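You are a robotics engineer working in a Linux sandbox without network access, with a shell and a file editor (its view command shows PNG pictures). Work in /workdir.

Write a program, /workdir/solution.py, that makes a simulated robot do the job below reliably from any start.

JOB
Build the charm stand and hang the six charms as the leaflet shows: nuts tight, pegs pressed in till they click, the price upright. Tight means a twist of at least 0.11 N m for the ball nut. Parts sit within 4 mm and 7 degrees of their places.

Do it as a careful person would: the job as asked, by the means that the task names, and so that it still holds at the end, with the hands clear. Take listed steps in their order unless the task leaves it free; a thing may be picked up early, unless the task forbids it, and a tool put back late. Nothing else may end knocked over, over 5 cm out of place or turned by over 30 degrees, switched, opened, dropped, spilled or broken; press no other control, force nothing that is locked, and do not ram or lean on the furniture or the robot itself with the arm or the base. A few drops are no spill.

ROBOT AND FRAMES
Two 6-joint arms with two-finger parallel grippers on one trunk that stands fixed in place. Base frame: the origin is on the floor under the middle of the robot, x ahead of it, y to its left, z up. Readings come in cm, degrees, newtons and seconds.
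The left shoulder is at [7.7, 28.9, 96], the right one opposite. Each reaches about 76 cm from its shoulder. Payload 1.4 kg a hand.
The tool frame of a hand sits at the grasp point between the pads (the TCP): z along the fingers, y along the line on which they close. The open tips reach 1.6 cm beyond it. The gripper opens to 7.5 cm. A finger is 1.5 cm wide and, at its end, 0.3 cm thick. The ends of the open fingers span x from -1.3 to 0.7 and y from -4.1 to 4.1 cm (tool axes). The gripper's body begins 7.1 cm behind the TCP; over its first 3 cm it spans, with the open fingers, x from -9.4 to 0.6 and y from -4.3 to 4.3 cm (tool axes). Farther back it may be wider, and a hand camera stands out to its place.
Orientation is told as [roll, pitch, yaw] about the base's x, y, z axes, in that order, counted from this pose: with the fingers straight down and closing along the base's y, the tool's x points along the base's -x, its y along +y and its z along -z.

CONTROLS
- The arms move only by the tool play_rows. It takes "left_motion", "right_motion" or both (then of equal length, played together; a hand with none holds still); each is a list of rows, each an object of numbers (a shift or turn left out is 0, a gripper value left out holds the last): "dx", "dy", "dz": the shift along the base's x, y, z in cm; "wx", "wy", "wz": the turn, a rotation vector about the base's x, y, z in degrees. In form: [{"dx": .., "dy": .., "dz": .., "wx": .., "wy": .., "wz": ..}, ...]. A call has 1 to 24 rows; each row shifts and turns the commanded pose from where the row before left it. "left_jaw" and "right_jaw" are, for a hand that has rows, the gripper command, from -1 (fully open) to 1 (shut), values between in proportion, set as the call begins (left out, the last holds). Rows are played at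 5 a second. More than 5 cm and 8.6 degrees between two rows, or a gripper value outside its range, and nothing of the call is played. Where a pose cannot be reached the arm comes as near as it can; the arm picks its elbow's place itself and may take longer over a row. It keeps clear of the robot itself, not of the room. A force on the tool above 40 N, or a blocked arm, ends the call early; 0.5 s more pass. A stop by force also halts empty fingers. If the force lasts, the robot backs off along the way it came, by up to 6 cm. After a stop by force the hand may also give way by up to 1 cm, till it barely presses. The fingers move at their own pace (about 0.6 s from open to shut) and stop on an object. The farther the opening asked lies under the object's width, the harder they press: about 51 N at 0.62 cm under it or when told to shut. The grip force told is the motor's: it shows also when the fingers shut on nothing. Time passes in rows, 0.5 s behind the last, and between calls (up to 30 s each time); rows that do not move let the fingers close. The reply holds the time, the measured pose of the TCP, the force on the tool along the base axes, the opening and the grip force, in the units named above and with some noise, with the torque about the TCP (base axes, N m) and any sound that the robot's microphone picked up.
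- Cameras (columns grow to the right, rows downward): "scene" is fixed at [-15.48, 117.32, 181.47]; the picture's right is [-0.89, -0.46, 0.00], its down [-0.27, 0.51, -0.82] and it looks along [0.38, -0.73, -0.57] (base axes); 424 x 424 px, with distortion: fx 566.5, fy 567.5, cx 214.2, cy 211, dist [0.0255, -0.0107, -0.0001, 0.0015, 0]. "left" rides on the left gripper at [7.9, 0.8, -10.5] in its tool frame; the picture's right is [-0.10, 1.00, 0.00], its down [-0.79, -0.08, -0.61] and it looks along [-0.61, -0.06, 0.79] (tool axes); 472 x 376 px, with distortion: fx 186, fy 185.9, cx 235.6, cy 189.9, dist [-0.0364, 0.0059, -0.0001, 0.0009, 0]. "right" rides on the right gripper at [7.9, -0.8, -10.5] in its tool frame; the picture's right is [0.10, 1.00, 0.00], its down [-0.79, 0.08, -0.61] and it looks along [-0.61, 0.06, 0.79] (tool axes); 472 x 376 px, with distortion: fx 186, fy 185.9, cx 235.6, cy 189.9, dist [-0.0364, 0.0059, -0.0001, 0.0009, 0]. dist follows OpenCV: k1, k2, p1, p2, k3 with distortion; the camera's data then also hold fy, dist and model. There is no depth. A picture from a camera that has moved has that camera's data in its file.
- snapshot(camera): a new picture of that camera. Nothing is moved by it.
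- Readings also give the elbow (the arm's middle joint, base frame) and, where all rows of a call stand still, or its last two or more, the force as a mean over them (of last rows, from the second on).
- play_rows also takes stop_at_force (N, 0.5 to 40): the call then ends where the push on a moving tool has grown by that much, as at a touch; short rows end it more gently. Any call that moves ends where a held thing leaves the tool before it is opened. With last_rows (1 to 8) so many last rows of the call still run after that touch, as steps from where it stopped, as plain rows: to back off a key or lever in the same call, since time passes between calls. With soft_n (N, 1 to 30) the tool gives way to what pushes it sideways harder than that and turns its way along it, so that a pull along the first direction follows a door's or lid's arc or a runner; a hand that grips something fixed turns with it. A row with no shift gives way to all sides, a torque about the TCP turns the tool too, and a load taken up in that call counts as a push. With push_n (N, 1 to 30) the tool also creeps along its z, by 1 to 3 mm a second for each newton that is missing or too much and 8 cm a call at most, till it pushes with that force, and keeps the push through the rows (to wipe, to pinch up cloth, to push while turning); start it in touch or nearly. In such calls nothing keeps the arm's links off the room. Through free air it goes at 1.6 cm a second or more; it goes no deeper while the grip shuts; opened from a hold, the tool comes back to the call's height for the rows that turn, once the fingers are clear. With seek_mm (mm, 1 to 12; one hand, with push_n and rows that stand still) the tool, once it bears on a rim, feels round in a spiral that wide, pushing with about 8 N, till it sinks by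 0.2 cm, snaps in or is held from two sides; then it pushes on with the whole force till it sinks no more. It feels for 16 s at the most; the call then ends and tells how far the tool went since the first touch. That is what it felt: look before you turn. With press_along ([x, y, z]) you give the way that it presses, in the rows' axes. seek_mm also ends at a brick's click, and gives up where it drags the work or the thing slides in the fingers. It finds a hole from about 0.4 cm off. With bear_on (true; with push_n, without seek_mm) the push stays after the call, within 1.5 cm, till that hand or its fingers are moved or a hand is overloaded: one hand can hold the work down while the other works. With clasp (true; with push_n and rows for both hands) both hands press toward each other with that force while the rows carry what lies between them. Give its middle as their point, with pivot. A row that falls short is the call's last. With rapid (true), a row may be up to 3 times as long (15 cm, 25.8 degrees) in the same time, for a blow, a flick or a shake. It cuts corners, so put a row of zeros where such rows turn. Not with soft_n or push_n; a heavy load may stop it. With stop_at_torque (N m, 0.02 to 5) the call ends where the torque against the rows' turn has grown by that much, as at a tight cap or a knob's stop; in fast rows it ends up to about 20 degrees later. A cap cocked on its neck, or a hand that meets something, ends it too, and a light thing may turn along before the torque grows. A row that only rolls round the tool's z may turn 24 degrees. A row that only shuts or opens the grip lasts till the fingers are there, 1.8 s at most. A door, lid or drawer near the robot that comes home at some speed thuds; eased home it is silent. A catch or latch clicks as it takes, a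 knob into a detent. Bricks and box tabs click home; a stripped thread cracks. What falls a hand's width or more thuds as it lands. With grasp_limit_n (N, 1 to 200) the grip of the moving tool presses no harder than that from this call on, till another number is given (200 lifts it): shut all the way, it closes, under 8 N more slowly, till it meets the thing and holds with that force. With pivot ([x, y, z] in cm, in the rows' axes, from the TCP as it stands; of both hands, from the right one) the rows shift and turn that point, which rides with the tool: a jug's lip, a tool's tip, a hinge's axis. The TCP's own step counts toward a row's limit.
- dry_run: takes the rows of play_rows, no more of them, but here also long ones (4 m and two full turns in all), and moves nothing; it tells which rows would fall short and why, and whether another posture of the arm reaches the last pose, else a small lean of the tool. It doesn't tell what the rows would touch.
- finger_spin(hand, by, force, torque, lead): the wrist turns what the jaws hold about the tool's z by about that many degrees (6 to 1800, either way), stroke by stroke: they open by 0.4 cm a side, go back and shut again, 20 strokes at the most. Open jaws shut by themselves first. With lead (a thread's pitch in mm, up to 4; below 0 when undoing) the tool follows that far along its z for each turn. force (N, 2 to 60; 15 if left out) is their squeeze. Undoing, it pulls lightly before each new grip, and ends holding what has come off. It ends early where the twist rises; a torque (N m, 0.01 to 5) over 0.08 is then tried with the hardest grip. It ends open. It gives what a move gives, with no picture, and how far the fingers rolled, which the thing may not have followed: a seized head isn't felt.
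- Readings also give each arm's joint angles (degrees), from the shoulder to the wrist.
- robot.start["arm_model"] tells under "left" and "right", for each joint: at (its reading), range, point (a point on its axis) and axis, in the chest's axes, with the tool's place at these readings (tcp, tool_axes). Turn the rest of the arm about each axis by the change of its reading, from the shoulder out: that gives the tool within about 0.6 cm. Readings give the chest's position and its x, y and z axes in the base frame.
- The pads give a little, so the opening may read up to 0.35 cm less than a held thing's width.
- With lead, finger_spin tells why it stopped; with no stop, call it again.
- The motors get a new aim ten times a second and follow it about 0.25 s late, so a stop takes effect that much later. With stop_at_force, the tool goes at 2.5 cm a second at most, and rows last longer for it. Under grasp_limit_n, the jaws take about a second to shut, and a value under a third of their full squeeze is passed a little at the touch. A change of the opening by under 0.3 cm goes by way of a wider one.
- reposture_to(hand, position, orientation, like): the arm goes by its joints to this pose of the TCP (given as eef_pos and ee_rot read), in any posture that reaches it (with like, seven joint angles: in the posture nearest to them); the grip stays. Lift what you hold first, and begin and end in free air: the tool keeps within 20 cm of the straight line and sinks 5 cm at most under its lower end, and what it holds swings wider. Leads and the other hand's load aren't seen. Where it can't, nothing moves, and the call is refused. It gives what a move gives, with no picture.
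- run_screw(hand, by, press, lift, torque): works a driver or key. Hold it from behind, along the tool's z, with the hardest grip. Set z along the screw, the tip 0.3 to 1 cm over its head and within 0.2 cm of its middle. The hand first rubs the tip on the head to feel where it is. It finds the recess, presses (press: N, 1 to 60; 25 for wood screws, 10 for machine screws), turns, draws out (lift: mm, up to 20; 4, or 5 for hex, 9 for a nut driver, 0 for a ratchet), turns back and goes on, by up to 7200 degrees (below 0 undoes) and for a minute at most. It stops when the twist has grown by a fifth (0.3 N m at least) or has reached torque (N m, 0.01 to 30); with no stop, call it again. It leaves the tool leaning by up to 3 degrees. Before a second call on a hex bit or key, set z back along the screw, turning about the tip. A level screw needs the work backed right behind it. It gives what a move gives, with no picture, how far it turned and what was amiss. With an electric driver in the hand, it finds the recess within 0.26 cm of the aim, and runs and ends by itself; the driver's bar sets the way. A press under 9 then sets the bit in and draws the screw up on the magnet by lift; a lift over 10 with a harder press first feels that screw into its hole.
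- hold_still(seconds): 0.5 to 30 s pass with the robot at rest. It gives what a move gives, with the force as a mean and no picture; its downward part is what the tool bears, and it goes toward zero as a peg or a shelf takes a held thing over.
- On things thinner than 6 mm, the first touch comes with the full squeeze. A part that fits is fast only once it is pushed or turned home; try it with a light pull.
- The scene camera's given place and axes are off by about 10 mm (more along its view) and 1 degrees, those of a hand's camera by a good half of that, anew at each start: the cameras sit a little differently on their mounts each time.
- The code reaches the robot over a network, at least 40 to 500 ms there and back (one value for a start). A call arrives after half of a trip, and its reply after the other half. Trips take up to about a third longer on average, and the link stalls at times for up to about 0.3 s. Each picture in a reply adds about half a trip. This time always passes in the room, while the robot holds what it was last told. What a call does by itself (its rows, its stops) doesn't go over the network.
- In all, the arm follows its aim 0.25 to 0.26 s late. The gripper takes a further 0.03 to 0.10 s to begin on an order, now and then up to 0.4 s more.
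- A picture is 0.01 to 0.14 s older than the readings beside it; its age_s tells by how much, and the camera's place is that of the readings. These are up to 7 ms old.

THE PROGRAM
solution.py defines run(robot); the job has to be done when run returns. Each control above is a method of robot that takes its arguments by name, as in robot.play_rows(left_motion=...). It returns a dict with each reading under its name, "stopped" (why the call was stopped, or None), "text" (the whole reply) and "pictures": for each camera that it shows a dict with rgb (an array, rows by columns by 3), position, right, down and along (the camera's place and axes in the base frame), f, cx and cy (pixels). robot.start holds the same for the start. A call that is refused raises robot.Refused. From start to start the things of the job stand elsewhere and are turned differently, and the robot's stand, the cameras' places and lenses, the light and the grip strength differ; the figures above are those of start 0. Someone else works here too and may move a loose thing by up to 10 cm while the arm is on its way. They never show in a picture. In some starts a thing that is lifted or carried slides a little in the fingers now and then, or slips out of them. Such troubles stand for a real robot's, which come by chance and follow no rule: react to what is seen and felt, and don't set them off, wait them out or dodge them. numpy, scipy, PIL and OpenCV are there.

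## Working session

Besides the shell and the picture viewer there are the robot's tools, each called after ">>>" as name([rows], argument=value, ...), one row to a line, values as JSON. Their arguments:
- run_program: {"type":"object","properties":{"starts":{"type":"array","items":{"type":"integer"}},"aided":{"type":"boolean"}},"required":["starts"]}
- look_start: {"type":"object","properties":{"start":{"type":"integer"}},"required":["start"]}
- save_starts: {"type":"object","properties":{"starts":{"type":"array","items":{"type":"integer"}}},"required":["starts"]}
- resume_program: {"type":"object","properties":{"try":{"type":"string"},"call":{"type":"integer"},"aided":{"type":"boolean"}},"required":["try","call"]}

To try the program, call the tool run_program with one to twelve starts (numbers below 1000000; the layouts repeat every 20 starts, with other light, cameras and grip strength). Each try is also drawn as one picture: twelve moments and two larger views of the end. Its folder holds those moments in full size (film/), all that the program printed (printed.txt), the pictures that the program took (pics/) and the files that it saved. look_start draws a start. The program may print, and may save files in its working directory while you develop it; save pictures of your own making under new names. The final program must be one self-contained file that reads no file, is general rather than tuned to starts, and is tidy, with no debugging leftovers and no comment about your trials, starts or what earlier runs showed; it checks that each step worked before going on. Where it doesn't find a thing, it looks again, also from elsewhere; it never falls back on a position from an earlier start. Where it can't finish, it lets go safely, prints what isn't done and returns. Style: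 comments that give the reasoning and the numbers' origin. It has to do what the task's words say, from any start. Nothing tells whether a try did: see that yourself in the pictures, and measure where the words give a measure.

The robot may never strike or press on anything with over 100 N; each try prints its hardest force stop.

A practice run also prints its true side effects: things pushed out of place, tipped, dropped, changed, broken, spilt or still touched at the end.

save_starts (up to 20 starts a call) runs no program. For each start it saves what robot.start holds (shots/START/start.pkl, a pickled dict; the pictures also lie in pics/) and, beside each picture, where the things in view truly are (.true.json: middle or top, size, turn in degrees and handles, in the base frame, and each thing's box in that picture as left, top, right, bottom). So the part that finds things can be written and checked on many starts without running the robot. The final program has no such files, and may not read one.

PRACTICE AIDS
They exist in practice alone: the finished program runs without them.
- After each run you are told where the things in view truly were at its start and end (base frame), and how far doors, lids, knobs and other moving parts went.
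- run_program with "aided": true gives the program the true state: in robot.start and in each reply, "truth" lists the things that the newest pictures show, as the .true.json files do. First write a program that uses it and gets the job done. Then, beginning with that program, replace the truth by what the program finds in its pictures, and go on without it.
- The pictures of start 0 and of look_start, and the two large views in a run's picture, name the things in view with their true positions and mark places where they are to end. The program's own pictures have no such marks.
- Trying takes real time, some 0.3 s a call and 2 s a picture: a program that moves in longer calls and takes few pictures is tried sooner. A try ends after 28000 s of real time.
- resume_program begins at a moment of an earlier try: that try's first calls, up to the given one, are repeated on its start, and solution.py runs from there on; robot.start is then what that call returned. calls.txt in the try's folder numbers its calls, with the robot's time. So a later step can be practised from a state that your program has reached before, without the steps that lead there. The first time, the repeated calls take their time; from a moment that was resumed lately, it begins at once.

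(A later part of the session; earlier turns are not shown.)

```bash
cd /workdir; cat src/75_fitting.py src/80_nuts.py
```

```text
# ---------------------------------------------------------------- putting parts in

# Where a part goes: on which thing, its pose there, the way out and how deep it goes in.
# Each of its leading points, the tips, has a mouth: a point on some thing.
Seat = namedtuple("Seat", "base local out depth tips mouths")
HOVER = 0.5
HANG = 1.8   # how far from the rail the leaflet shows the charms
CATCH = 0.08  # about how far off its middle a chamfered hole still takes a part


class Fitting(Handling):
    """Brings a part to its seat and feels it in."""

    def goal(self, seat):
        return self[seat.base].pose @ seat.local

    def outward(self, seat):
        return self[seat.base].pose[:3, :3] @ seat.out

    def offsets(self, name, seat):
        """From each mouth to its tip."""
        return apply(self[name].pose, seat.tips) - [apply(self[thing].pose, point) for thing, point in seat.mouths]

    def heights(self, name, seat):
        return self.offsets(name, seat) @ self.outward(seat)

    def tool_for(self, name, seat, height, aside=0):
        """The tool's pose that has the tips that far before their mouths."""
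        goal = self.goal(seat)
        mouths = [apply(self[thing].pose, point) for thing, point in seat.mouths]
        shift = np.mean(mouths - apply(goal, seat.tips), axis=0) + height * self.outward(seat) + aside
        return shifted(goal, shift) @ inv(self[name].local)

    def end_holds(self, name, seat, lift=0.0, **limits):
        """The holds in which the part can be brought to within lift of its seat."""
        out = self.outward(seat)
        return self.holds(name, shifted(self.goal(seat), lift * out), (seat.depth + 1.5 - lift) * out, **limits)

    def fetch(self, name, seat, **limits):
        """Gets the part into a hand that can fit it, and returns that hold."""
        ends = self.end_holds(name, seat, **limits)
        for _ in range(6):
            hand = self.holder(name)
            if hand:
                grip = Grip(inv(self[name].local), self.width[hand], 0)
                fitting = self.end_holds(name, seat, **{**limits, "grips": [grip], "hands": [hand]})
                if fitting:
                    self.relabel(name, inv(fitting[0].turn))
                    return fitting[0]
                starts = [Hold(0, hand, grip, np.eye(4), None)]
            else:
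                starts = self.starts(name)
            start, change, place = self.chain_of(name, starts, ends)
            log("PLAN", name, start.hand, start.grip.pose[:3, 3], start.grip.pose[:3, 2], place is not None and place[:3, 3])  #D
            if not hand:
                self.pick(name, start)
            elif isinstance(change, Hold):
                self.set_down(name, change, place)
            else:
                self.hand_over(name, change, place)
        raise Failed("no grip for its place")

    def relabel(self, name, turn):
        """Counts a symmetric part as turned in itself."""
        thing, A = self[name], carry(inv(turn))
        thing.local = thing.local @ turn
        self.cov[thing.rows] = A @ self.cov[thing.rows]
        self.cov[:, thing.rows] = self.cov[:, thing.rows] @ A.T

    def tip_motions(self, name, seat):
        """How each tip moves with each joint."""
        hand = self.holder(name)
        _, points, axes = chain(hand, self.q[hand] + self.joints[hand].offset)
        return [np.radians(np.cross(axes, tip - points)).T for tip in apply(self[name].pose, seat.tips)]

    def landing(self, name, seat, error):
        """Where the tips will meet their mouths, and how that changes with each joint.

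        From above they come by the shoulder alone, which is the smoothest joint."""
        out, motions, places = self.outward(seat), [], []
        for J, offset in zip(self.tip_motions(name, seat), self.offsets(name, seat) - error):
            way = J[:, 1] if out[2] > 0.7 else out
            project = np.eye(3) - np.outer(way, out) / (way @ out)
            motions.append(project @ J)
            places.append(project @ offset)
        return np.vstack(motions), np.array(places)

    def line_up(self, name, seat, height, error, within=0.06):
        """Inches the tips in line with their mouths, and that far before them."""
        hand, out = self.holder(name), self.outward(seat)
        # The height matters less. A degree of tilt matters as much as 0.3 mm, and more on a long part.
        weight = max(0.03, 0.006 * self[name].shape.solids[0][2])
        for attempt in range(8):
            J, places = self.landing(name, seat, error)
            high = (self.offsets(name, seat) - error) @ out - height
            log("    line", places.ravel(), high)  #D
            J = np.vstack([J, 0.3 * out @ self.tip_motions(name, seat), weight * jacobian(hand, self.q[hand])[3:]])
            tilt = weight * rotvec(self[name].pose @ inv(self.goal(seat)))
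            step = surest_step(J, np.hstack([places.ravel(), 0.3 * high, tilt]))
            lined = np.linalg.norm(places, axis=1).max() < within * (1 + attempt / 6)
            if not step.any() or lined and abs(high.mean()) < 0.3 and norm(tilt) < 0.15:
                return
            self.inch(hand, step)

    def dip(self, name, seat, by):
        """Lowers the part by the shoulder, with the other joints braced against the touch."""
        hand, J = self.holder(name), np.mean(self.tip_motions(name, seat), axis=0)
        self.inch(hand, np.eye(6)[1] * by / -J[2, 1], -0.5 * np.tanh(J[2] / 0.1))

    def guesses(self, name, seat, count=500):
        """Errors that the estimate of the tips may have, most of all along the sight of the hand that holds them."""
        thing, eye = self[name], self.eyes[self.holder(name)]
        J = np.vstack([thing.pose[:3, :3] @ (carry(pose(-np.asarray(tip))) @ self.relative(self[base], thing))[:3]
                       for tip, (base, _) in zip(seat.tips, seat.mouths)])
        errors = self.random.multivariate_normal(np.zeros(len(J)), 0.5 * J @ self.cov @ J.T, count).reshape(count, -1, 3)
        sight = unit(apply(thing.pose, seat.tips).mean(0) - eye.pose[:3, 3])
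        return errors + self.random.normal(size=(count, 1, 1)) * 0.14 * sight + self.random.normal(size=(count, 1, 3)) * 0.05

    def hover(self, name, seat):
        """Brings the part to its opening, and the other hand's camera to where it sees that best."""
        hand = self.holder(name)
        self.travel(hand, self.tool_for(name, seat, 1.8))
        self.look(hand)
        self.exits[hand] = (seat.depth + 1) * self.outward(seat)
        self.watch(OTHER[hand], self[name], self[seat.base], seat.tips)
        self.look(OTHER[hand])

    def peck(self, name, seat, error):
        """Lowers the tips past their mouths. Returns which went in; unless all did, it rises again."""
        def heights():
            return (self.offsets(name, seat) - error) @ self.outward(seat)

        # A part that sticks in the mouth looks much like one on the rim, so that gets a second nudge.
        for by in (heights().max() + 0.6, 0.5):
            self.dip(name, seat, by)
            self.jostle(self[seat.mouths[0][0]], 0.08)
            self.loosen(name, 0.2)
            self.glance()
            if not -0.42 < heights().max() < -0.15:
                break
        offsets, sunk = self.offsets(name, seat), heights() < -0.36
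        if not sunk.all():
            self.dip(name, seat, -HOVER)
            self.rest()
        return sunk, offsets

    def enter(self, name, seat, probe):
        """Probes with the part until it goes into its opening, and returns the error of the estimate.

        Each miss rules out the errors with which it would have gone in, and tells the rim's height."""
        hand, out = self.holder(name), self.outward(seat)

        def apart(a, b):
            return np.linalg.norm(np.cross(a - b, out), axis=-1).max(-1)

        self.move(hand, self.tool_for(name, seat, HOVER + 0.1))
        self.glance()
        errors = self.guesses(name, seat)
        odds, near = np.ones(len(errors)), np.exp(-0.5 * (apart(errors[:, None], errors) / CATCH) ** 2)
        for attempt in range(20):
            best = near[(near @ odds).argmax()] * odds
            error = np.tensordot(best / best.sum(), errors, 1)
            self.line_up(name, seat, HOVER, error)
            log("  lined", self.offsets(name, seat).ravel(), self.uncertainty(self[name], self[seat.base], seat.tips[0])[:3])  #D
            landing = self.landing(name, seat, error)[1] + error
            sunk, offsets = probe(name, seat, error)
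            log("PECK", name, attempt, sunk, error.ravel(), offsets.ravel(), truth(name.split()[0])[:2])  #D
            if sunk.all():
                return error.mean(0)
            caught = np.exp(-0.5 * (np.linalg.norm(np.cross(landing - errors, out), axis=-1) / CATCH) ** 2)
            odds *= np.where(sunk, caught + 0.05, 1 - 0.8 * caught).prod(1)
            odds *= np.exp(-0.5 * (((offsets - errors) @ out)[:, ~sunk].min(1) / (0.06 * (1 + attempt))) ** 2) + 0.01
        raise Failed("it doesn't go in")

    def let_go(self, name, seat, hold, slack=GAP, short=0.0):
        """Leaves the part that far short of its seat, and draws the hand away."""
        self.homes[name] = seat.local
        self.put(name, self[seat.base], shifted(seat.local, short * seat.out), SEATED)
        self.leave(hold.hand, hold.approach, slack)
        self.doubt(self[name], np.r_[np.abs(seat.out) * 0.3, 0, 0, 0])
        self.glance()
        log("PLACED", name, self[name].seen, self[name].agreement, (inv(seat.local) @ self[name].local)[:3, 3], rotvec(inv(seat.local) @ self[name].local), truth(name.split()[0])[:2], truth("plinth"))  #D
        self.rest()

    def sink(self, name, seat, hold, error):
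        """Lowers a part that has entered, with a light push at the end."""
        self.move(hold.hand, self.tool_for(name, seat, -seat.depth, error), pace=0.5, free=False)
        self.push({hold.hand: (-3 * self.outward(seat), apply(self[name].pose, seat.tips).mean(0))})
        self.let_go(name, seat, hold)

    def install(self, name, seat):
        hold = self.fetch(name, seat)
        self.hover(name, seat)
        self.sink(name, seat, hold, self.enter(name, seat, self.peck))

    def bridge(self, name, seat):
        """Both studs are seldom met at once, so the rail is tilted and goes on one after the other."""
        hold = self.fetch(name, seat)
        order = (0, 1) if hold.hand == "right" else (1, 0)
        tilt = turned(seat.local, (order[0] - order[1]) * 2.8 * X, seat.local[:3, 3])  # by 1.4 cm over its length
        ends = [seat._replace(local=tilt, tips=[seat.tips[k]], mouths=[seat.mouths[k]]) for k in order]
        self.hover(name, ends[0])
        self.enter(name, ends[0], self.peck)
        # The first post now leans wherever the rail goes.
        post = ends[0].mouths[0][0]
        home = self.homes.pop(post)
        try:
            self.doubt(self[post], 1.5 * WOBBLE.sum(0))
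            self.watch(OTHER[hold.hand], self[name], self[seat.base], ends[1].tips)
            error = self.enter(name, ends[1], self.peck)
        finally:
            self.homes[post] = home
        self.rest()
        self.sink(name, seat, hold, error)


def post_seat(side):
    hole = (POST_X, side * POST_Y, PLINTH_TOP)
    return Seat("plinth", pose(hole), Z, TENON, [-TENON * Z], [("plinth", hole)])


def rail_seat(left, right):
    return Seat("plinth", pose((POST_X, 0, PLINTH_TOP + POST)), Z, STUD, [POST_Y * Y, -POST_Y * Y],
                [(post, (POST + STUD) * Z) for post in (left, right)])


def nut_seat(side):
    stud = (0, side * POST_Y, STUD)
    return Seat("rail", pose((0, side * POST_Y, RAIL_HEIGHT)), Z, STUD - RAIL_HEIGHT, [0 * Z], [("rail", stud)])


def price_seat():
    return Seat("plinth", pose((SLOT_X, 0, PLINTH_TOP - SLOT_DEPTH)), Z, SLOT_DEPTH, [3 * Y, -3 * Y],
                [("plinth", (SLOT_X, y, PLINTH_TOP)) for y in (3, -3)])


def peg_seat(i):
    hole = (-0.9, peg_y(i), PEG_Z)
    return Seat("rail", pose(hole), -X, PIN, [PIN * X], [("rail", hole)])


def charm_seat(i):
    """The ring round the middle of its peg; its mouth is the peg's head."""
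    return Seat("rail", pose((-0.9 - HANG, peg_y(i), PEG_Z)), -X, -PEG_END - HANG, [0 * X],
                [("rail", (-0.9 + PEG_END, peg_y(i), PEG_Z))])


def header_seat():
    return Seat("rail", pose(RAIL_HEIGHT * Z), Z, DOWEL, [(0, y, -DOWEL) for y in (DOWEL_Y, -DOWEL_Y)],
                [("rail", (0, y, RAIL_HEIGHT)) for y in (DOWEL_Y, -DOWEL_Y)])
# ---------------------------------------------------------------- the nuts
# The studs are too far off for the fingers to point down at them, so finger_spin is of no use.
# The hand lies nearly level instead and swings round the stud like a spanner.

NUT_MIDDLE, NUT_WIDTH = 1.1 * Z, 2.6
PITCH, THREAD = 0.1, 0.62  # an M6 thread, and how far the nut goes on it
TIGHT = 0.16               # N m, safely over the 0.11 that is asked for


class Nuts(Fitting):
    """Starts the nuts on their studs and screws them down."""

    def catch_thread(self, name, seat, error):
        """Dips the nut onto the stud. If the thread has caught, the post follows a light pull."""
        self.dip(name, seat, (self.offsets(name, seat) - error)[0, 2] + 0.6)
        self.jostle(self["rail"], 0.1)
        self.loosen(name, 0.2)
        self.glance()
        low, before = self.offsets(name, seat), self[name].pose[2, 3]
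        self.dip(name, seat, -0.7)
        self.jostle(self["rail"], 0.4)
        self.glance()
        rise = self[name].pose[2, 3] - before
        log("  pulled", low.ravel(), self.offsets(name, seat).ravel(), rise, truth("post"))  #D
        return (self.offsets(name, seat) - low)[:, 2] < rise / 2, low

    def start_nut(self, name, seat):
        hold = self.fetch(name, seat, lift=THREAD)
        self.hover(name, seat)
        self.enter(name, seat, self.catch_thread)
        self.dip(name, seat, 0.8)
        self.let_go(name, seat, hold, short=THREAD)

    def spanner(self, name, yaw):
        return tool(apply(self[name].pose, NUT_MIDDLE), yaw, 83) @ pose((-0.05, 0, -0.3))

    def sweep(self, name):
        """The hand and the two headings of the widest swing round a nut, up to 90 degrees."""
        others, best = self.obstacles(HANDS), (0, None, [])
        for hand in HANDS:
            run = []
            for yaw in range(-150, 131, 5):
                q = self.aim_at(hand, self.spanner(name, yaw))
                run = run + [yaw] if leeway(q) > 12 and others.room(self.arm(hand, q, OPEN)[:3], 2) > 1.5 else []
                best = max(best, (len(run), hand, run), key=lambda found: found[0])
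        count, hand, run = best
        if count < 5:
            raise Failed("out of reach")
        spare = max(run[-1] - run[0] - 90, 0) / 2
        return hand, run[-1] - spare, run[0] + spare

    def swing(self, hand, name, yaws, heights):
        """Commands that take the hand round the nut through these headings, at these heights over its grip."""
        poses = [shifted(self.spanner(name, yaw), height * Z) for yaw, height in np.broadcast(yaws, heights)]
        return self.lead(hand, self.straight(hand, poses), 4.4)[0]

    def steady(self, hand, name):
        """The stand would turn with a tight nut, so this hand holds the other post if it can reach that."""
        post = max(POSTS, key=lambda post: gap(self[post].pose, self[name].pose)[0])
        for hold in self.holds(post, self[post].pose, 0 * Z, hands=[hand])[:1]:
            self.grab(post, hold, 12)
            self.busy.add(hand)
            return hold
        self.park(hand)
        return None

    def tighten(self, name):
        """Turns the nut clockwise until it is down and the twist has stopped the hand twice."""
        hand, first, last = self.sweep(name)
        nut, home = self[name], self.homes[name]
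        steadying = self.steady(OTHER[hand], name)
        self.travel(hand, shifted(self.spanner(name, first), 2.5 * Z), NUT_WIDTH + GAP)
        self.exits[hand] = 2.5 * Z
        stops, misses, idle, sure = 0, 0, 0, False
        for stroke in range(45):
            if not sure or stroke % 3 == 0:
                self.look(hand)
            if gap(self.tools[hand].pose, self.spanner(name, first))[0] > 0.25:
                self.settle(hand, self.spanner(name, first), 0.25, 2)
            # So light a grip slips before the thread can strip, but only well over the twist that is needed.
            self.jaws(hand, 0, grasp_limit_n=16 + 2 * min(idle, 3))
            turn, stopped, height = 0.0, False, nut.local[2, 3] - home[2, 3]
            if abs(self.width[hand] - NUT_WIDTH) < 0.35:
                before = self.tools[hand].pose
                stopped = self.play({hand: self.swing(hand, name, np.linspace(first, last, 10)[1:], 0)}, 1, stop_at_torque=TIGHT)
                turn = -rotvec(self.tools[hand].pose @ inv(before))[2]
            else:
                misses += 1
            log("STROKE", name, stroke, turn, stopped, self.width[hand], height, [(t[2], t[3]) for t in truth("nut")], truth("plinth"))  #D
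            nut.local = shifted(home, max(height - PITCH * turn / 360, 0) * Z)
            stops += stopped and height < 0.15
            idle += height < 0.02 and turn > 0
            sure = turn > 0 and height > 0.08 and NUT_WIDTH - self.width[hand] < 0.25
            if stops > 1 or idle > 5 or misses > 5:
                break
            # The fingers open while the hand rests for three rows, and then go back over the rail.
            back = self.swing(hand, name, np.linspace(first - turn, first, 9)[[0, *range(9), 8]], [0.3, *[1.0] * 9, 0])
            self.play({hand: [self.q[hand] + self.lag[hand].mean(0)] * 3 + back}, 2, {hand: NUT_WIDTH + GAP})
            self.jostle(nut, 0.15 if sure else 0.3)
            self.doubt(nut, [0, 0, 0.015, 0, 0, 0])
        self.leave(hand, 2.5 * Z)
        if steadying:
            self.leave(steadying.hand, steadying.approach)
        self.look(hand)
        if stops < 2 and idle < 6:
            raise Failed("it doesn't get tight")
        self.put(name, self["rail"], home, SEATED * [1, 1, 1, 0, 0, 0])
```

```bash
cd /workdir; cat src/85_pegs.py src/90_job.py
```

```text
# ---------------------------------------------------------------- the pegs
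# A peg clicks at 10 to 15 N, but the stand slides at 1.3 N. So the other hand lays its shut
# fingers over the rail's rear edge and presses back and down by as much as the peg is pushed.

PUSHES = (14, 18, 23, 28)


def peg_dislike(hand, poses):
    """A peg is held with the fingers as nearly along it as can be, and the hand tilted to its own side."""
    return 3 * (1 - poses[..., 0, 2]) + 2 * np.abs(poses[..., 2, 1] + 0.8 * SIDE[hand])


class Pegs(Nuts):
    """Presses the pegs in."""

    def hook(self, name, seat, hand, T):
        """The cost, pose and point of touch of the hand that backs the rail, while hand has the peg home at T."""
        other, rail = OTHER[hand], self["rail"]
        presser = []
        for shift in (0 * X, (PIN + 1.5) * self.outward(seat)):
            presser += self.arm(hand, self.aim_at(hand, shifted(T, shift)), 3.4) + [(self[name].shape, shifted(self.goal(seat), shift))]
        presser, beam = Obstacles(presser), Obstacles([(rail.shape, rail.pose)])
        things = Obstacles(self.fixed + [(t.shape, t.pose) for t in self.things.values() if t not in (rail, self[name])])
        found = []
        for aside, yaw, lean, roll in itertools.product(range(-1, 7), range(20, 71, 10), range(40, 71, 5), (-30, 0, 30)):
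            edge = np.array([0.9, seat.local[1, 3] + SIDE[other] * aside, RAIL_HEIGHT])
            G = tool(edge, -SIDE[other] * yaw, lean, SIDE[other] * roll) @ pose((-0.7, 0, 0.3))
            spare = leeway(self.aim_at(other, rail.pose @ G))
            if spare > 6:
                # A touch beside the peg turns the stand, and fingers that cross the edge steeply hold best.
                slope = math.degrees(math.atan2(-G[2, 2], G[0, 2]))
                found.append((0.7 * abs(aside) + 0.1 * abs(slope - 55) + 0.01 * abs(roll) + strain(spare), G, edge))
        for cost, G, edge in sorted(found, key=lambda f: f[0]):
            bodies = self.arm(other, self.aim_at(other, rail.pose @ G), 0)
            if presser.room(bodies, 2) > 1.3 and things.room(bodies) > 0.6 and beam.room(bodies[:3]) > 0.9:
                return cost, G, edge
        return np.inf, None, None

    def peg_plan(self, seat, hand):
        """The cost of this hand's doing a hole while the other backs the rail, and the peg to take for it."""
        spare = [name for name in RACKS["peg rack"] if name not in self.homes]
        spare = [name for name in spare if self.holder(name)] or sorted(spare, key=lambda name: -SIDE[hand] * self[name].pose[1, 3])
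        ends = self.end_holds(spare[0], seat, hands=[hand], dislike=peg_dislike)
        for name in spare if ends else ():
            starts = [Hold(0, hand, grip, None, None) for grip in self.grips(name)]
            pair = cheapest(starts if self.holder(name) else self.holds(name, self[name].pose, LIFT, hands=[hand]), ends)
            if pair:
                T = self.goal(seat) @ pair[1].turn @ pair[1].grip.pose
                return pair[0].cost + pair[1].cost + self.hook(name, seat, hand, T)[0], name, hand
        return np.inf, "", hand

    def next_hole(self):
        """The seat, peg and hand to go on with. A hand reaches only some pegs, so what only one can do comes first."""
        done = [self.homes[name][1, 3] for name in RACKS["peg rack"] if name in self.homes]
        seats = [peg_seat(i) for i in range(6) if peg_y(i) not in done]
        plans = [(sorted(self.peg_plan(seat, hand) for hand in HANDS), seat) for seat in seats[:1] + seats[1:][-1:]]
        log("  peg plans", [[(round(float(c), 1), n, h) for c, n, h in p] for p, _ in plans])  #D
        ((cost, name, hand), _), seat = max(plans, key=lambda plan: (min(plan[0][1][0], 20), plan[0][0][0]))
        if not np.isfinite(cost):
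            raise NoWay("out of reach")
        return seat, name, hand

    def press_peg(self):
        seat, name, hand = self.next_hole()
        hold = self.fetch(name, seat, hands=[hand], dislike=peg_dislike)
        hand, other, rail = hold.hand, OTHER[hold.hand], self["rail"]
        _, G, edge = self.hook(name, seat, hand, self.tool_for(name, seat, -PIN))
        if G is None:
            raise Failed("no room to back the rail")

        def press(force):
            out = self.outward(seat)
            self.push({hand: (-force * out, apply(self[name].pose, PIN * X)),
                       other: (force * (out - Z), apply(rail.pose, edge))}, postures)
            self.jostle(rail, 0.2)
            self.loosen(name, 0.3)

        def unhook():
            self.ease(hand, other)
            self.move(other, shifted(self.tools[other].pose, 2.2 * Z))

        def probe(name, seat, error):
            """At half the force that makes it click, the pin is a third of the way in."""
            self.move(hand, self.tool_for(name, seat, -0.6, error[0]), pace=0.4, free=False)
            self.jostle(rail, 0.3)
            self.glance()
            log("  touched", self.offsets(name, seat).ravel())  #D
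            self.settle(other, rail.pose @ G, 0.2, 2)
            postures.update(self.q)
            press(7)
            self.glance()
            offsets = self.offsets(name, seat)
            sunk = ((offsets - error) @ self.outward(seat) < -0.3) | ("snap" in self.sounds)
            if not sunk.all():
                unhook()
                self.move(hand, shifted(self.tools[hand].pose, 1.2 * self.outward(seat)), pace=0.5)
                self.jostle(self["plinth"], 0.4)
                self.rest()
                self.glance()
            return sunk, offsets

        self.travel(hand, self.tool_for(name, seat, 2.0))
        self.look(hand)
        self.exits[hand] = 2 * self.outward(seat)
        self.travel(other, shifted(rail.pose @ G, 2.2 * Z), 0.01)
        self.look(other)
        self.exits[other] = 2.2 * Z
        self.sounds, postures = "", {}
        self.enter(name, seat, probe)
        for force in PUSHES:
            if "snap" not in self.sounds:
                press(force)
                log("  pressed", force, self.sounds)  #D
        unhook()
        if "snap" not in self.sounds:
            raise Failed("it doesn't click")
        self.let_go(name, seat, hold)
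        self.put(name, rail, seat.local, SEATED * 0.5)
# ---------------------------------------------------------------- the job

DROP = RING - 0.24 - 0.4  # a ring of 0.24 cm wire sinks by this much onto a peg of 0.4 cm radius
REACH = 75.0  # from an arm's base; beyond this its elbow is too nearly straight to press a peg in


class Job(Pegs):
    """The leaflet's steps."""

    def hang(self, name, seat):
        """Threads the ring over the peg's head, which leaves 4 mm all round, and lowers it on the shaft."""
        # If no grip does for both ends, the ring may also go on a little askew.
        starts = [] if self.holder(name) else self.starts(name)
        for turn in (0, 12, -12, 22, -22):
            askew = seat._replace(local=seat.local @ pose(R=rot(turn * Z)))
            if cheapest(starts, self.end_holds(name, askew, slack=1.2)):
                break
        else:
            askew = seat
        seat = askew
        hold = self.fetch(name, seat, slack=1.2)
        hand = hold.hand
        self.hover(name, seat)
        for height in (0.7, -1.3):
            self.settle(hand, self.tool_for(name, seat, height), 0.15)
            self.jostle(self["rail"], 0.1)
            self.loosen(name, 0.3)
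            self.glance()
            log("  ring", self.offsets(name, seat).ravel())  #D
        self.settle(hand, self.tool_for(name, seat, -seat.depth), 0.2)
        self.jostle(self["rail"], 0.1)
        self.loosen(name, 0.3)
        self.glance()
        offset = (inv(self.goal(seat)) @ self[name].pose)[:3, 3]
        log("  ring", offset)  #D
        if abs(offset[0]) > 0.8 or norm(offset[1:]) > 0.7:
            raise Failed("the ring isn't round the peg")
        seat = seat._replace(local=shifted(seat.local, -DROP * Z))
        self.settle(hand, shifted(self.goal(seat), 0.1 * Z) @ inv(self[name].local), 0.15, 2)
        self.let_go(name, seat, hold, slack=1.2)

    def crown(self, seat):
        """The lower finger is under the header, so that is let go with its dowels half in."""
        hold = self.fetch("header", seat, lift=1.0, slack=0.4)
        hand = hold.hand
        self.hover("header", seat)
        error = self.enter("header", seat, self.peck)
        self.move(hand, self.tool_for("header", seat, -0.95, error), pace=0.4, free=False)
        self.let_go("header", seat, hold, slack=0.9, short=0.2)

    def stretch(self, T):
        """With the plinth at T: how far a hand has to reach for the head of the outermost peg on the other's side."""
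        return max(norm((apply(T, (POST_X + PEG_END - 1.5, -SIDE[hand] * peg_y(0), 0)) - arm_base(hand))[:2]) for hand in HANDS)

    def better_places(self):
        """Poses, the best first, to which the stand can slide and be easier to reach."""
        plinth = self["plinth"]
        here = plinth.pose
        others = Obstacles(self.fixed[2:] + [(t.shape, t.pose) for t in self.things.values() if not t.under(plinth)])
        least = others.room([(plinth.shape, here)], 1.3) - 0.1
        places = [flat(here[0, 3] + dx, here[1, 3] + dy, heading(here) + turn)
                  for dx in range(-12, 4) for dy in range(-12, 13) for turn in range(-12, 13, 3)]
        costs = np.array([max(self.stretch(T), REACH - 3) + 0.2 * norm(gap(T, here) * np.array([1, 0.3])) for T in places])
        for i in np.argsort(costs)[:(costs < self.stretch(here) - 0.5).sum()]:
            if all(others.room([(plinth.shape, between(here, places[i], share))], 2) > least for share in (1, 0.7, 0.4, 0.2)):
                yield places[i]

    def draw_near(self):
        """Slides the stand by one of its posts to where both hands reach it well."""
        plinth = self["plinth"]
        if self.stretch(plinth.pose) < REACH:
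            return
        for goal, name in itertools.product(itertools.islice(self.better_places(), 5), set(POSTS) & set(self.homes)):
            low = [grip for grip in self.grips(name) if grip.pose[2, 3] < 7]
            places = [T @ self.homes[name] for T in (plinth.pose, goal)]
            ends = self.holds(name, places[0], 0 * Z, low)
            pair = cheapest(ends, [hold for hold in ends if leeway(self.aim_at(hold.hand, places[1] @ hold.turn @ hold.grip.pose)) > 8])
            if pair:
                break
        else:
            return
        hold, log_from = pair[0], plinth.pose  #D
        hold = pair[0]
        hand = hold.hand
        self.park(OTHER[hand])
        self.grab(name, hold, 200)
        grip = inv(self[name].pose) @ self.tools[hand].pose
        # The tenon's play lets the plinth trail by some degrees, which the second pull makes up for.
        for _ in range(2):
            self.move(hand, goal @ self.homes[name] @ grip, pace=0.8, free=False)
            T = self.tools[hand].pose @ inv(grip) @ inv(self.homes[name])
            self.put("plinth", None, flat(*T[:2, 3], heading(T)), 0.3 * ON_TABLE)
            A = carry(self.homes[name])[:, 5:] * 4
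            self.cov[plinth.rows, plinth.rows] += A @ A.T
            self.glance()
            grip = inv(plinth.pose @ self.homes[name]) @ self.tools[hand].pose
        self.leave(hand, hold.approach)
        self.glance()
        log("DRAWN", log_from[:2, 3], heading(log_from), goal[:2, 3], heading(goal), plinth.pose[:2, 3], heading(plinth.pose), truth("plinth"))  #D

    def recover(self):
        """Gets both hands clear after a step has gone wrong, and looks round."""
        for hand in HANDS:
            self.ease(hand)
            for thing in self.load(hand):
                if self.width[hand] < self.held[hand] - 0.4:
                    self.forget(thing.name)
            if not self.load(hand) and self.width[hand] > 0.3:
                self.jaws(hand, max(self.opening[hand], self.width[hand] + GAP * (self.opening[hand] == 0)), grasp_limit_n=200)
        self.busy.clear()
        for hand in list(self.exits):
            with contextlib.suppress(Failed):
                self.move(hand, shifted(self.tools[hand].pose, self.exits.pop(hand)))
        self.rest()
        for thing in self.things.values():
            if thing.parent is None:
                self.jostle(thing, 0.3)
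        for hand in HANDS:
            self.look(hand, wary=True)
        for hand in HANDS * 2:
            with contextlib.suppress(Failed):
                self.park(hand)
        for hand in HANDS:
            self.look(hand, wary=True)

    def attempt(self, step, *args):
        for tries in range(3, -1, -1):
            try:
                return step(*args)
            except Failed as why:
                log("FAILED", step.__name__, args[:1], why, traceback.format_exc()[-500:])  #D
                if not tries:
                    raise
                self.recover()

    def steps(self):
        """Each step's name, method and arguments, in the leaflet's order."""
        yield "left post", self.install, "post 0", post_seat(1)
        yield "stand within reach", self.draw_near
        yield "right post", self.install, "post 1", post_seat(-1)
        yield "rail", self.bridge, "rail", rail_seat(*POSTS)
        nuts = sorted(("nut 0", "nut 1"), key=lambda name: -self[name].pose[1, 3])
        for name, side in zip(nuts, (1, -1)):
            yield name + " started", self.start_nut, name, nut_seat(side)
            yield name + " tight", self.tighten, name
        yield "price", self.install, "price", price_seat()
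        for i in range(6):
            yield "stand within reach", self.draw_near
            yield f"peg {i + 1}", self.press_peg
        for i, name in enumerate(CHARMS):
            yield name, self.hang, name, charm_seat(i)
        yield "header", self.crown, header_seat()
```

```bash
cd /workdir; cat src/20_shapes.py src/30_parts.py
```

```text
# ---------------------------------------------------------------- shapes

OUTLINE, CREASE, HOLE = 0, 1, 2  # kinds of edge


class Shape:
    """A part as its edges, for the pictures, and as convex solids, for hiding and collisions."""

    def __init__(self):
        self.sharp = np.zeros((0, 16))  # point, tangent, two face normals, length, material, hole?, crease?
        self.lathes = []
        self.solids = []
        self.skin = np.zeros((0, 3))    # points all over the surface
        self.corners = np.zeros((0, 3))

    def line(self, P, D, n1, n2, length, material, hole=False, crease=True):
        columns = [np.broadcast_to(v, P.shape) for v in (P, D, n1, n2)]
        extra = np.broadcast_to([length, material, hole, crease], (len(P), 4))
        self.sharp = np.vstack([self.sharp, np.hstack(columns + [extra])])

    def straight(self, a, b, n1, n2, material, hole=False, crease=True):
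        n = int(np.clip(norm(b - a) / 0.12, 2, 70))
        s = (np.arange(n)[:, None] + 1.0) / (n + 1)
        self.line(a + s * (b - a), unit(b - a), n1, n2, norm(b - a) / n, material, hole, crease)

    def solid(self, corners, opaque=True, spacing=0.7):
        corners = np.asarray(corners, float)
        hull = ConvexHull(corners)
        middle = (corners.min(0) + corners.max(0)) / 2
        radius = np.linalg.norm(corners - middle, axis=1).max()
        self.solids.append((np.unique(hull.equations.round(4), axis=0), middle, radius, opaque))
        self.corners = np.vstack([self.corners, corners[hull.vertices]])
        points = [corners]
        for a, b, c in corners[hull.simplices]:
            n = math.ceil(max(norm(a - b), norm(b - c), norm(c - a)) / spacing)
            i, j = np.nonzero(np.add.outer(np.arange(n + 1), np.arange(n + 1)) <= n)
            points.append(a + np.outer(i / n, b - a) + np.outer(j / n, c - a))
        points = np.vstack(points)
        first = np.unique(np.round(points / spacing), axis=0, return_index=True)[1]
        self.skin = np.vstack([self.skin, points[np.union1d(first, hull.vertices)]])
        return self

    def prism(self, outline, x0, x1, material, opaque=True):
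        """An outline of (y, z) points, anticlockwise, drawn out along x."""
        pts = np.array([[0.0, y, z] for y, z in outline])
        normals = unit(np.cross(np.roll(pts, -1, 0) - pts, X))
        for a, b, n, before in zip(pts, np.roll(pts, -1, 0), normals, np.roll(normals, 1, 0)):
            self.straight(a + x0 * X, b + x0 * X, n, -X, material)
            self.straight(a + x1 * X, b + x1 * X, n, X, material)
            if np.cross(before, n)[0] > 0:
                self.straight(a + x0 * X, a + x1 * X, before, n, material, crease=before @ n < 0.5)
        return self.solid(np.vstack([pts + x0 * X, pts + x1 * X]), opaque)

    def box(self, lo, hi, material):
        corners = [(lo[1], lo[2]), (hi[1], lo[2]), (hi[1], hi[2]), (lo[1], hi[2])]
        return self.prism(corners, lo[0], hi[0], material)

    def slot(self, middle, dx, dy, material):
        """A rectangular opening in a top face."""
        m, a, b = np.asarray(middle, float), X * dx / 2, Y * dy / 2
        for out, along in ((a, b), (-a, b), (b, a), (-b, a)):
            self.straight(m + out - along, m + out + along, Z, unit(out), material, hole=True)
        return self

    def bore(self, middle, normal, radius, material):
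        """A round opening in a face."""
        out, along = circle(normal, 20)
        self.line(np.asarray(middle) + radius * out, along, normal, out, math.pi * radius / 10, material, hole=True)
        return self

    def lathe(self, origin, axis, profile, material, ends=(True, True)):
        """A convex turned piece; the profile is (height, radius) points along the axis.

        An end that is False joins another piece and has no rim of its own."""
        origin, profile = np.asarray(origin, float), np.asarray(profile, float)
        out, along = circle(axis, 28)
        steps = np.diff(profile, axis=0)
        slopes = np.vstack([[-1, 0], unit(steps[:, ::-1] * [-1, 1]), [1, 0]])
        rims = [ends[0]] + [True] * (len(profile) - 2) + [ends[1]]
        for (h, r), a, b, rim in zip(profile, slopes, slopes[1:], rims):
            if rim:
                self.line(origin + h * axis + r * out, along, a[0] * axis + a[1] * out, b[0] * axis + b[1] * out,
                          math.pi * r / 14, material, crease=False)
        rows = []
        for start, step, slope in zip(profile, steps, slopes[1:]):
            n = max(1, round(norm(step) / 0.12))
            rows += [[*(start + step * (i + 0.5) / n), *slope, norm(step) / n] for i in range(n)]
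        self.lathes.append((origin, axis, np.array(rows), material))
        return self.solid(np.vstack([origin + h * axis + r * circle(axis, 8)[0] for h, r in profile]))

    def edges(self, eye):
        """Rows of point, tangent, outward direction, length, material and kind, as seen from eye."""
        S = self.sharp
        view = unit(eye - S[:, :3])
        a, b = (S[:, 6:9] * view).sum(1), (S[:, 9:12] * view).sum(1)
        hole = S[:, 14] > 0
        outline = ~hole & (a * b < 0)
        crease = ~hole & (np.minimum(a, b) > 0.15) & (S[:, 15] > 0)
        keep = outline | crease | (hole & (a > 0.15))
        out = np.where(outline[:, None], S[:, 6:9] * np.abs(b)[:, None] + S[:, 9:12] * np.abs(a)[:, None],
                       S[:, 9:12] - S[:, 6:9] * crease[:, None])
        kind = np.where(hole, HOLE, np.where(outline, OUTLINE, CREASE))
        found = [np.column_stack([S[:, :6], unit(out), S[:, 12:14], kind])[keep]]
        for origin, axis, rows, material in self.lathes:
            height = (eye - origin) @ axis
            u = eye - origin - height * axis
            h, r, nh, nr, length = rows.T
            cos = (nr * r - nh * (height - h)) / np.maximum(nr * norm(u), 1e-9)
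            seen = np.abs(cos) < 0.98
            u = unit(u)
            v = np.cross(axis, u)
            h, r, nh, nr, length, cos = (c[seen, None] for c in (h, r, nh, nr, length, cos))
            for sign in (1, -1):
                radial = cos * u + sign * np.sqrt(1 - cos ** 2) * v
                found.append(np.hstack([origin + h * axis + r * radial, nr * axis - nh * radial,
                                        nh * axis + nr * radial, length, 0 * h + material, 0 * h + OUTLINE]))
        return np.vstack(found)


def circle(axis, n):
    """n directions round an axis, and the tangents there."""
    u = unit(np.cross(axis, Y if abs(axis[1]) < 0.9 else X))
    v = np.cross(axis, u)
    t = np.arange(n)[:, None] * 2 * math.pi / n
    return np.cos(t) * u + np.sin(t) * v, np.cos(t) * v - np.sin(t) * u


def cuboid(lo, hi):
    return np.array(list(itertools.product(*zip(lo, hi))), float)


def blocked(eye, P, planes, grow):
    """Which of the sight lines from eye to the points P pass through a convex solid."""
    way = P - eye
    slope = way @ planes[:, :3].T
    depth = planes[:, :3] @ eye + planes[:, 3] - grow
    t = -depth / np.where(np.abs(slope) < 1e-9, 1e-9, slope)
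    enter = np.where(slope <= -1e-9, t, 0.0).max(1)
    leave = np.where(slope > -1e-9, t, np.inf).min(1)
    return np.maximum(enter, 0) < np.minimum(leave, 1 - 0.1 / np.linalg.norm(way, axis=1))


# ---------------------------------------------------------------- the kit
# The sizes come from fitting these shapes to close pictures of the parts. A part's x
# points to the back of the stand, its y to the left as seen from the front, its z up.

# A material's colour is (log R/G, log G/B) relative to the table's, how far that may stray
# along and across its hue, and the range of its lightness (log G) relative to the table's.
COLOURS = {
    "walnut": (0.26, 0.20, 0.13, 0.055, -1.9, -0.40),
    "oak": (0.18, 0.27, 0.11, 0.040, -1.6, 0.25),
    "birch": (0.125, 0.225, 0.10, 0.040, -1.3, 0.25),
    "teal": (-0.52, 0.07, 0.25, 0.090, -1.2, 0.30),
    "star": (0.21, 0.95, 0.48, 0.110, -1.3, 0.30),
    "flower": (0.44, -0.08, 0.20, 0.085, -1.5, 0.10),
    "cloud": (-0.28, -0.35, 0.27, 0.110, -1.7, 0.10),
    "butterfly": (0.31, -0.36, 0.24, 0.110, -2.0, -0.20),
    "tree": (-0.28, 0.56, 0.30, 0.120, -1.5, 0.10),
    "house": (0.78, 0.21, 0.32, 0.090, -2.0, -0.30),
    "black": (0.03, 0.04, 0.20, 0.130, -4.0, -0.90),
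    "white": (0.03, 0.05, 0.14, 0.070, -3.0, 0.60),
    "steel": (0.01, 0.01, 0.16, 0.090, -3.0, 0.60),
}
M = {name: i for i, name in enumerate(COLOURS)}
PALETTE = np.array(list(COLOURS.values()), np.float32)
CHARMS = ("star", "flower", "cloud", "butterfly", "tree", "house")  # the leaflet's order, from the left

POSTS = ("post 0", "post 1")
PLINTH_TOP, POST_X, POST_Y, SLOT_X, SLOT_DEPTH = 1.8, 2.2, 14.2, -3.43, 1.1
TENON, POST, STUD = 1.6, 12.5, 3.3            # lengths of a post's three pieces
RAIL_HEIGHT, PEG_PITCH, PEG_Z, DOWEL_Y = 2.4, 4.6, 1.3, 4.6
PIN, PEG_END = 1.15, -4.85                    # a peg's ends, from its shoulder
DOWEL, HEADER_HEIGHT, RING = 1.5, 4.5, 1.4    # RING is the outer radius of a charm's ring
RING_HEIGHT = {"star": 5.6, "flower": 5.6, "cloud": 4.8, "butterfly": 5.5, "tree": 5.5, "house": 5.5}
CHARM_SLOTS = [(x, y) for x in (-9.0, 0.0, 9.0) for y in (2.8, -2.8)]
WEIGHT = {"post": 0.45, "rail": 0.9, "header": 0.35, "price": 0.1}  # newtons, from the arm's sag


def kind_of(name):
    return "charm" if name in CHARMS else name.split()[0]


def peg_y(i):
    return (2.5 - i) * PEG_PITCH


def lobes(circles, middle):
    """The outline of overlapping (y, z, radius) circles, all round a point within them."""
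    t = np.radians(np.arange(0, 360, 10))
    rays = np.column_stack([np.cos(t), np.sin(t)])
    c = np.array(circles)
    along = rays @ (c[:, :2] - middle).T
    square = along ** 2 - ((c[:, :2] - middle) ** 2).sum(1) + c[:, 2] ** 2
    return middle + rays * np.where(square > 0, along + np.sqrt(np.abs(square)), 0).max(1)[:, None]


def mirrored(half):
    """A whole outline from its side with y > 0, given from the bottom to the apex."""
    return half + [(-y, z) for y, z in half[-2::-1]]


def charm_outlines():
    fifths = np.radians(np.arange(90, 450, 36))
    star = [(r * math.cos(t), -3.48 + r * math.sin(t)) for t, r in zip(fifths, itertools.cycle((1.68, 0.75)))]
    petals = [(1.05 * math.cos(t), -3.45 + 1.05 * math.sin(t), 0.6) for t in fifths[::2]]
    wings = [(s * y, z, r) for s in (1, -1) for y, z, r in ((0.78, -2.7, 0.82), (0.65, -4.15, 0.65))]
    puffs = [(0.9, -3.4, 0.7), (-0.9, -3.4, 0.7), (0, -2.7, 0.9), (0, -3.4, 0.7)]
    return {"star": star,
            "flower": lobes(petals + [(0, -3.45, 0.9)], np.array([0, -3.45])),
            "cloud": lobes(puffs, np.array([0, -3.2])),
            "butterfly": lobes(wings + [(0, -3.3, 0.8)], np.array([0, -3.3])),
            "tree": mirrored([(1.6, -4.8), (0.75, -3.6), (1.2, -3.6), (0, -1.8)]),
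            "house": mirrored([(1.25, -4.8), (1.25, -3.4), (1.6, -3.4), (0, -1.8)])}


def kit_shapes():
    walnut, oak, birch = M["walnut"], M["oak"], M["birch"]
    origin = np.zeros(3)
    plinth = Shape().box((-5, -16.2, 0), (5, 16.2, PLINTH_TOP), walnut).slot((SLOT_X, 0, PLINTH_TOP), 0.6, 6.13, walnut)
    rail = Shape().box((-0.9, -16, 0), (0.9, 16, RAIL_HEIGHT), oak)
    header = Shape().box((-0.5, -6.2, 0), (0.5, 6.2, HEADER_HEIGHT), M["teal"])
    for s in (1, -1):
        plinth.slot((POST_X, s * POST_Y, PLINTH_TOP), 1.23, 1.23, walnut)
        rail.bore((0, s * POST_Y, RAIL_HEIGHT), Z, 0.32, oak).bore((0, s * DOWEL_Y, RAIL_HEIGHT), Z, 0.31, oak)
        header.lathe((0, s * DOWEL_Y, 0), Z, [(-DOWEL, 0.28), (0, 0.28)], walnut, (True, False))
    for i in range(6):
        rail.bore((-0.9, peg_y(i), PEG_Z), -X, 0.3, oak)
    post = Shape().box((-0.9, -0.9, 0), (0.9, 0.9, POST), M["white"]).box((-0.57, -0.57, -TENON), (0.57, 0.57, 0), oak)
    post.lathe(origin, Z, [(POST, 0.28), (POST + STUD, 0.28)], M["steel"], (False, True))
    peg = Shape().lathe(origin, X, [(0, 0.26), (PIN - 0.1, 0.26), (PIN, 0.2)], walnut, (False, True))
    peg.lathe(origin, X, [(-3.0, 0.4), (0, 0.4)], walnut, (False, True))
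    peg.lathe(origin, X, [(PEG_END, 0.47), (-4.5, 0.7), (-4.1, 0.7), (-3.0, 0.4)], walnut, (True, False))
    ball = [(1.1 + 1.3 * math.sin(a), 1.3 * math.cos(a)) for a in np.radians(np.linspace(-57.8, 67.4, 8))]
    charm_rack = Shape().box((-11, -5.5, 0), (11, 5.5, 2.0), birch)
    for x, y in CHARM_SLOTS:
        charm_rack.slot((x, y, 2.0), 1.0, 3.5, birch)
    shapes = {"plinth": plinth, "rail": rail, "header": header, "post": post, "peg": peg, "charm rack": charm_rack,
              "nut": Shape().lathe(origin, Z, ball, walnut),
              "price": Shape().box((-0.25, -3, 0), (0.25, 3, 4.8), M["black"]),
              "kit rack": Shape().box((-2, -6.4, 0), (18.5, 6.4, 2.4), birch),
              "peg rack": Shape().box((-1.23, -12.5, 0), (1.23, 12.5, 1.35), birch)}
    hoop = circle(X, 10)[0] * RING
    for name, outline in charm_outlines().items():
        shapes[name] = Shape().prism(outline, -0.4, 0.4, M[name], opaque=False)
        shapes[name].solid(cuboid((-0.4, -0.6, -4.0), (0.4, 0.6, -2.9)))
        shapes[name].solid(np.vstack([hoop - 0.12 * X, hoop + 0.12 * X]), opaque=False)
    return shapes


# What each rack holds, and where. The charms' slots are told apart by colour.
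RACKS = {"kit rack": {"price": (0, 0, 1.3), "header": (8, 0, 2.4), "post 0": (16.5, 3.5, 2.4), "post 1": (16.5, -3.5, 2.4)},
         "peg rack": {f"peg {i}": (2.19, (2.5 - i) * 4.2, 1.86) for i in range(6)}}

# A finger's two edges that stand out against the room in its own camera's picture, from
# the tip back, with y counted outward from the pad.
FINGER_OUTER = [(0.67, 0.12, 1.67), (0.67, 0.43, 0.01), (0.73, 0.67, -1.49), (0.74, 1.63, -3.79)]
FINGER_INNER = [(-0.33, 0.02, 1.78), (-1.79, 0.0, 0.13), (-4.1, 0.16, -2.49)]


def finger_shape(s):
    """The finger on the side s of the tool's y: a triangular plate that thins towards its tip."""
    def layers(*rows):
        return [(x, s * y, z) for z, back, inner, outer in rows for x in (back, 0.7) for y in (inner, outer)]

    shape = Shape().solid(layers((1.7, -0.4, 0, 0.2), (-1.5, -3.25, 0.05, 0.75)), spacing=0.45)
    shape.solid(layers((-1.5, -3.25, 0.05, 0.75), (-3, -4.9, 0.15, 1.4)))
    shape.solid(layers((-3, -4.9, 0.15, 1.4), (-4.5, -9.4, 0.2, 2.3), (-6, -9.4, 0.2, 2.6)), spacing=1.0)
    for edge, out in ((FINGER_OUTER, s * Y), (FINGER_INNER, -s * Y)):
        points = np.array(edge) * [1, s, 1]
            shape.straight(a, b, out + 3 * X - 3 * Z, out - 3 * X + 3 * Z, M["black"])
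    return shape


def palm_shape():
    """The gripper's slides and motor, and the hand camera on its stalk."""
    ring = circle(Z, 10)[0] * 3.0 - CRANK * X
    shape = Shape().solid(cuboid((-9.4, -4.6, -8.3), (0.6, 4.6, -5.8)), spacing=1.1)
    shape.solid(np.vstack([ring - 8.3 * Z, ring - 20 * Z]), spacing=1.4)
    shape.solid(cuboid((6.8, -2.0, -12.6), (9.6, 2.0, -9.7)), opaque=False, spacing=1.1)
    return shape.solid(cuboid((-1.5, -1, -11.6), (6.8, 1, -10.6)), opaque=False, spacing=1.1)
```

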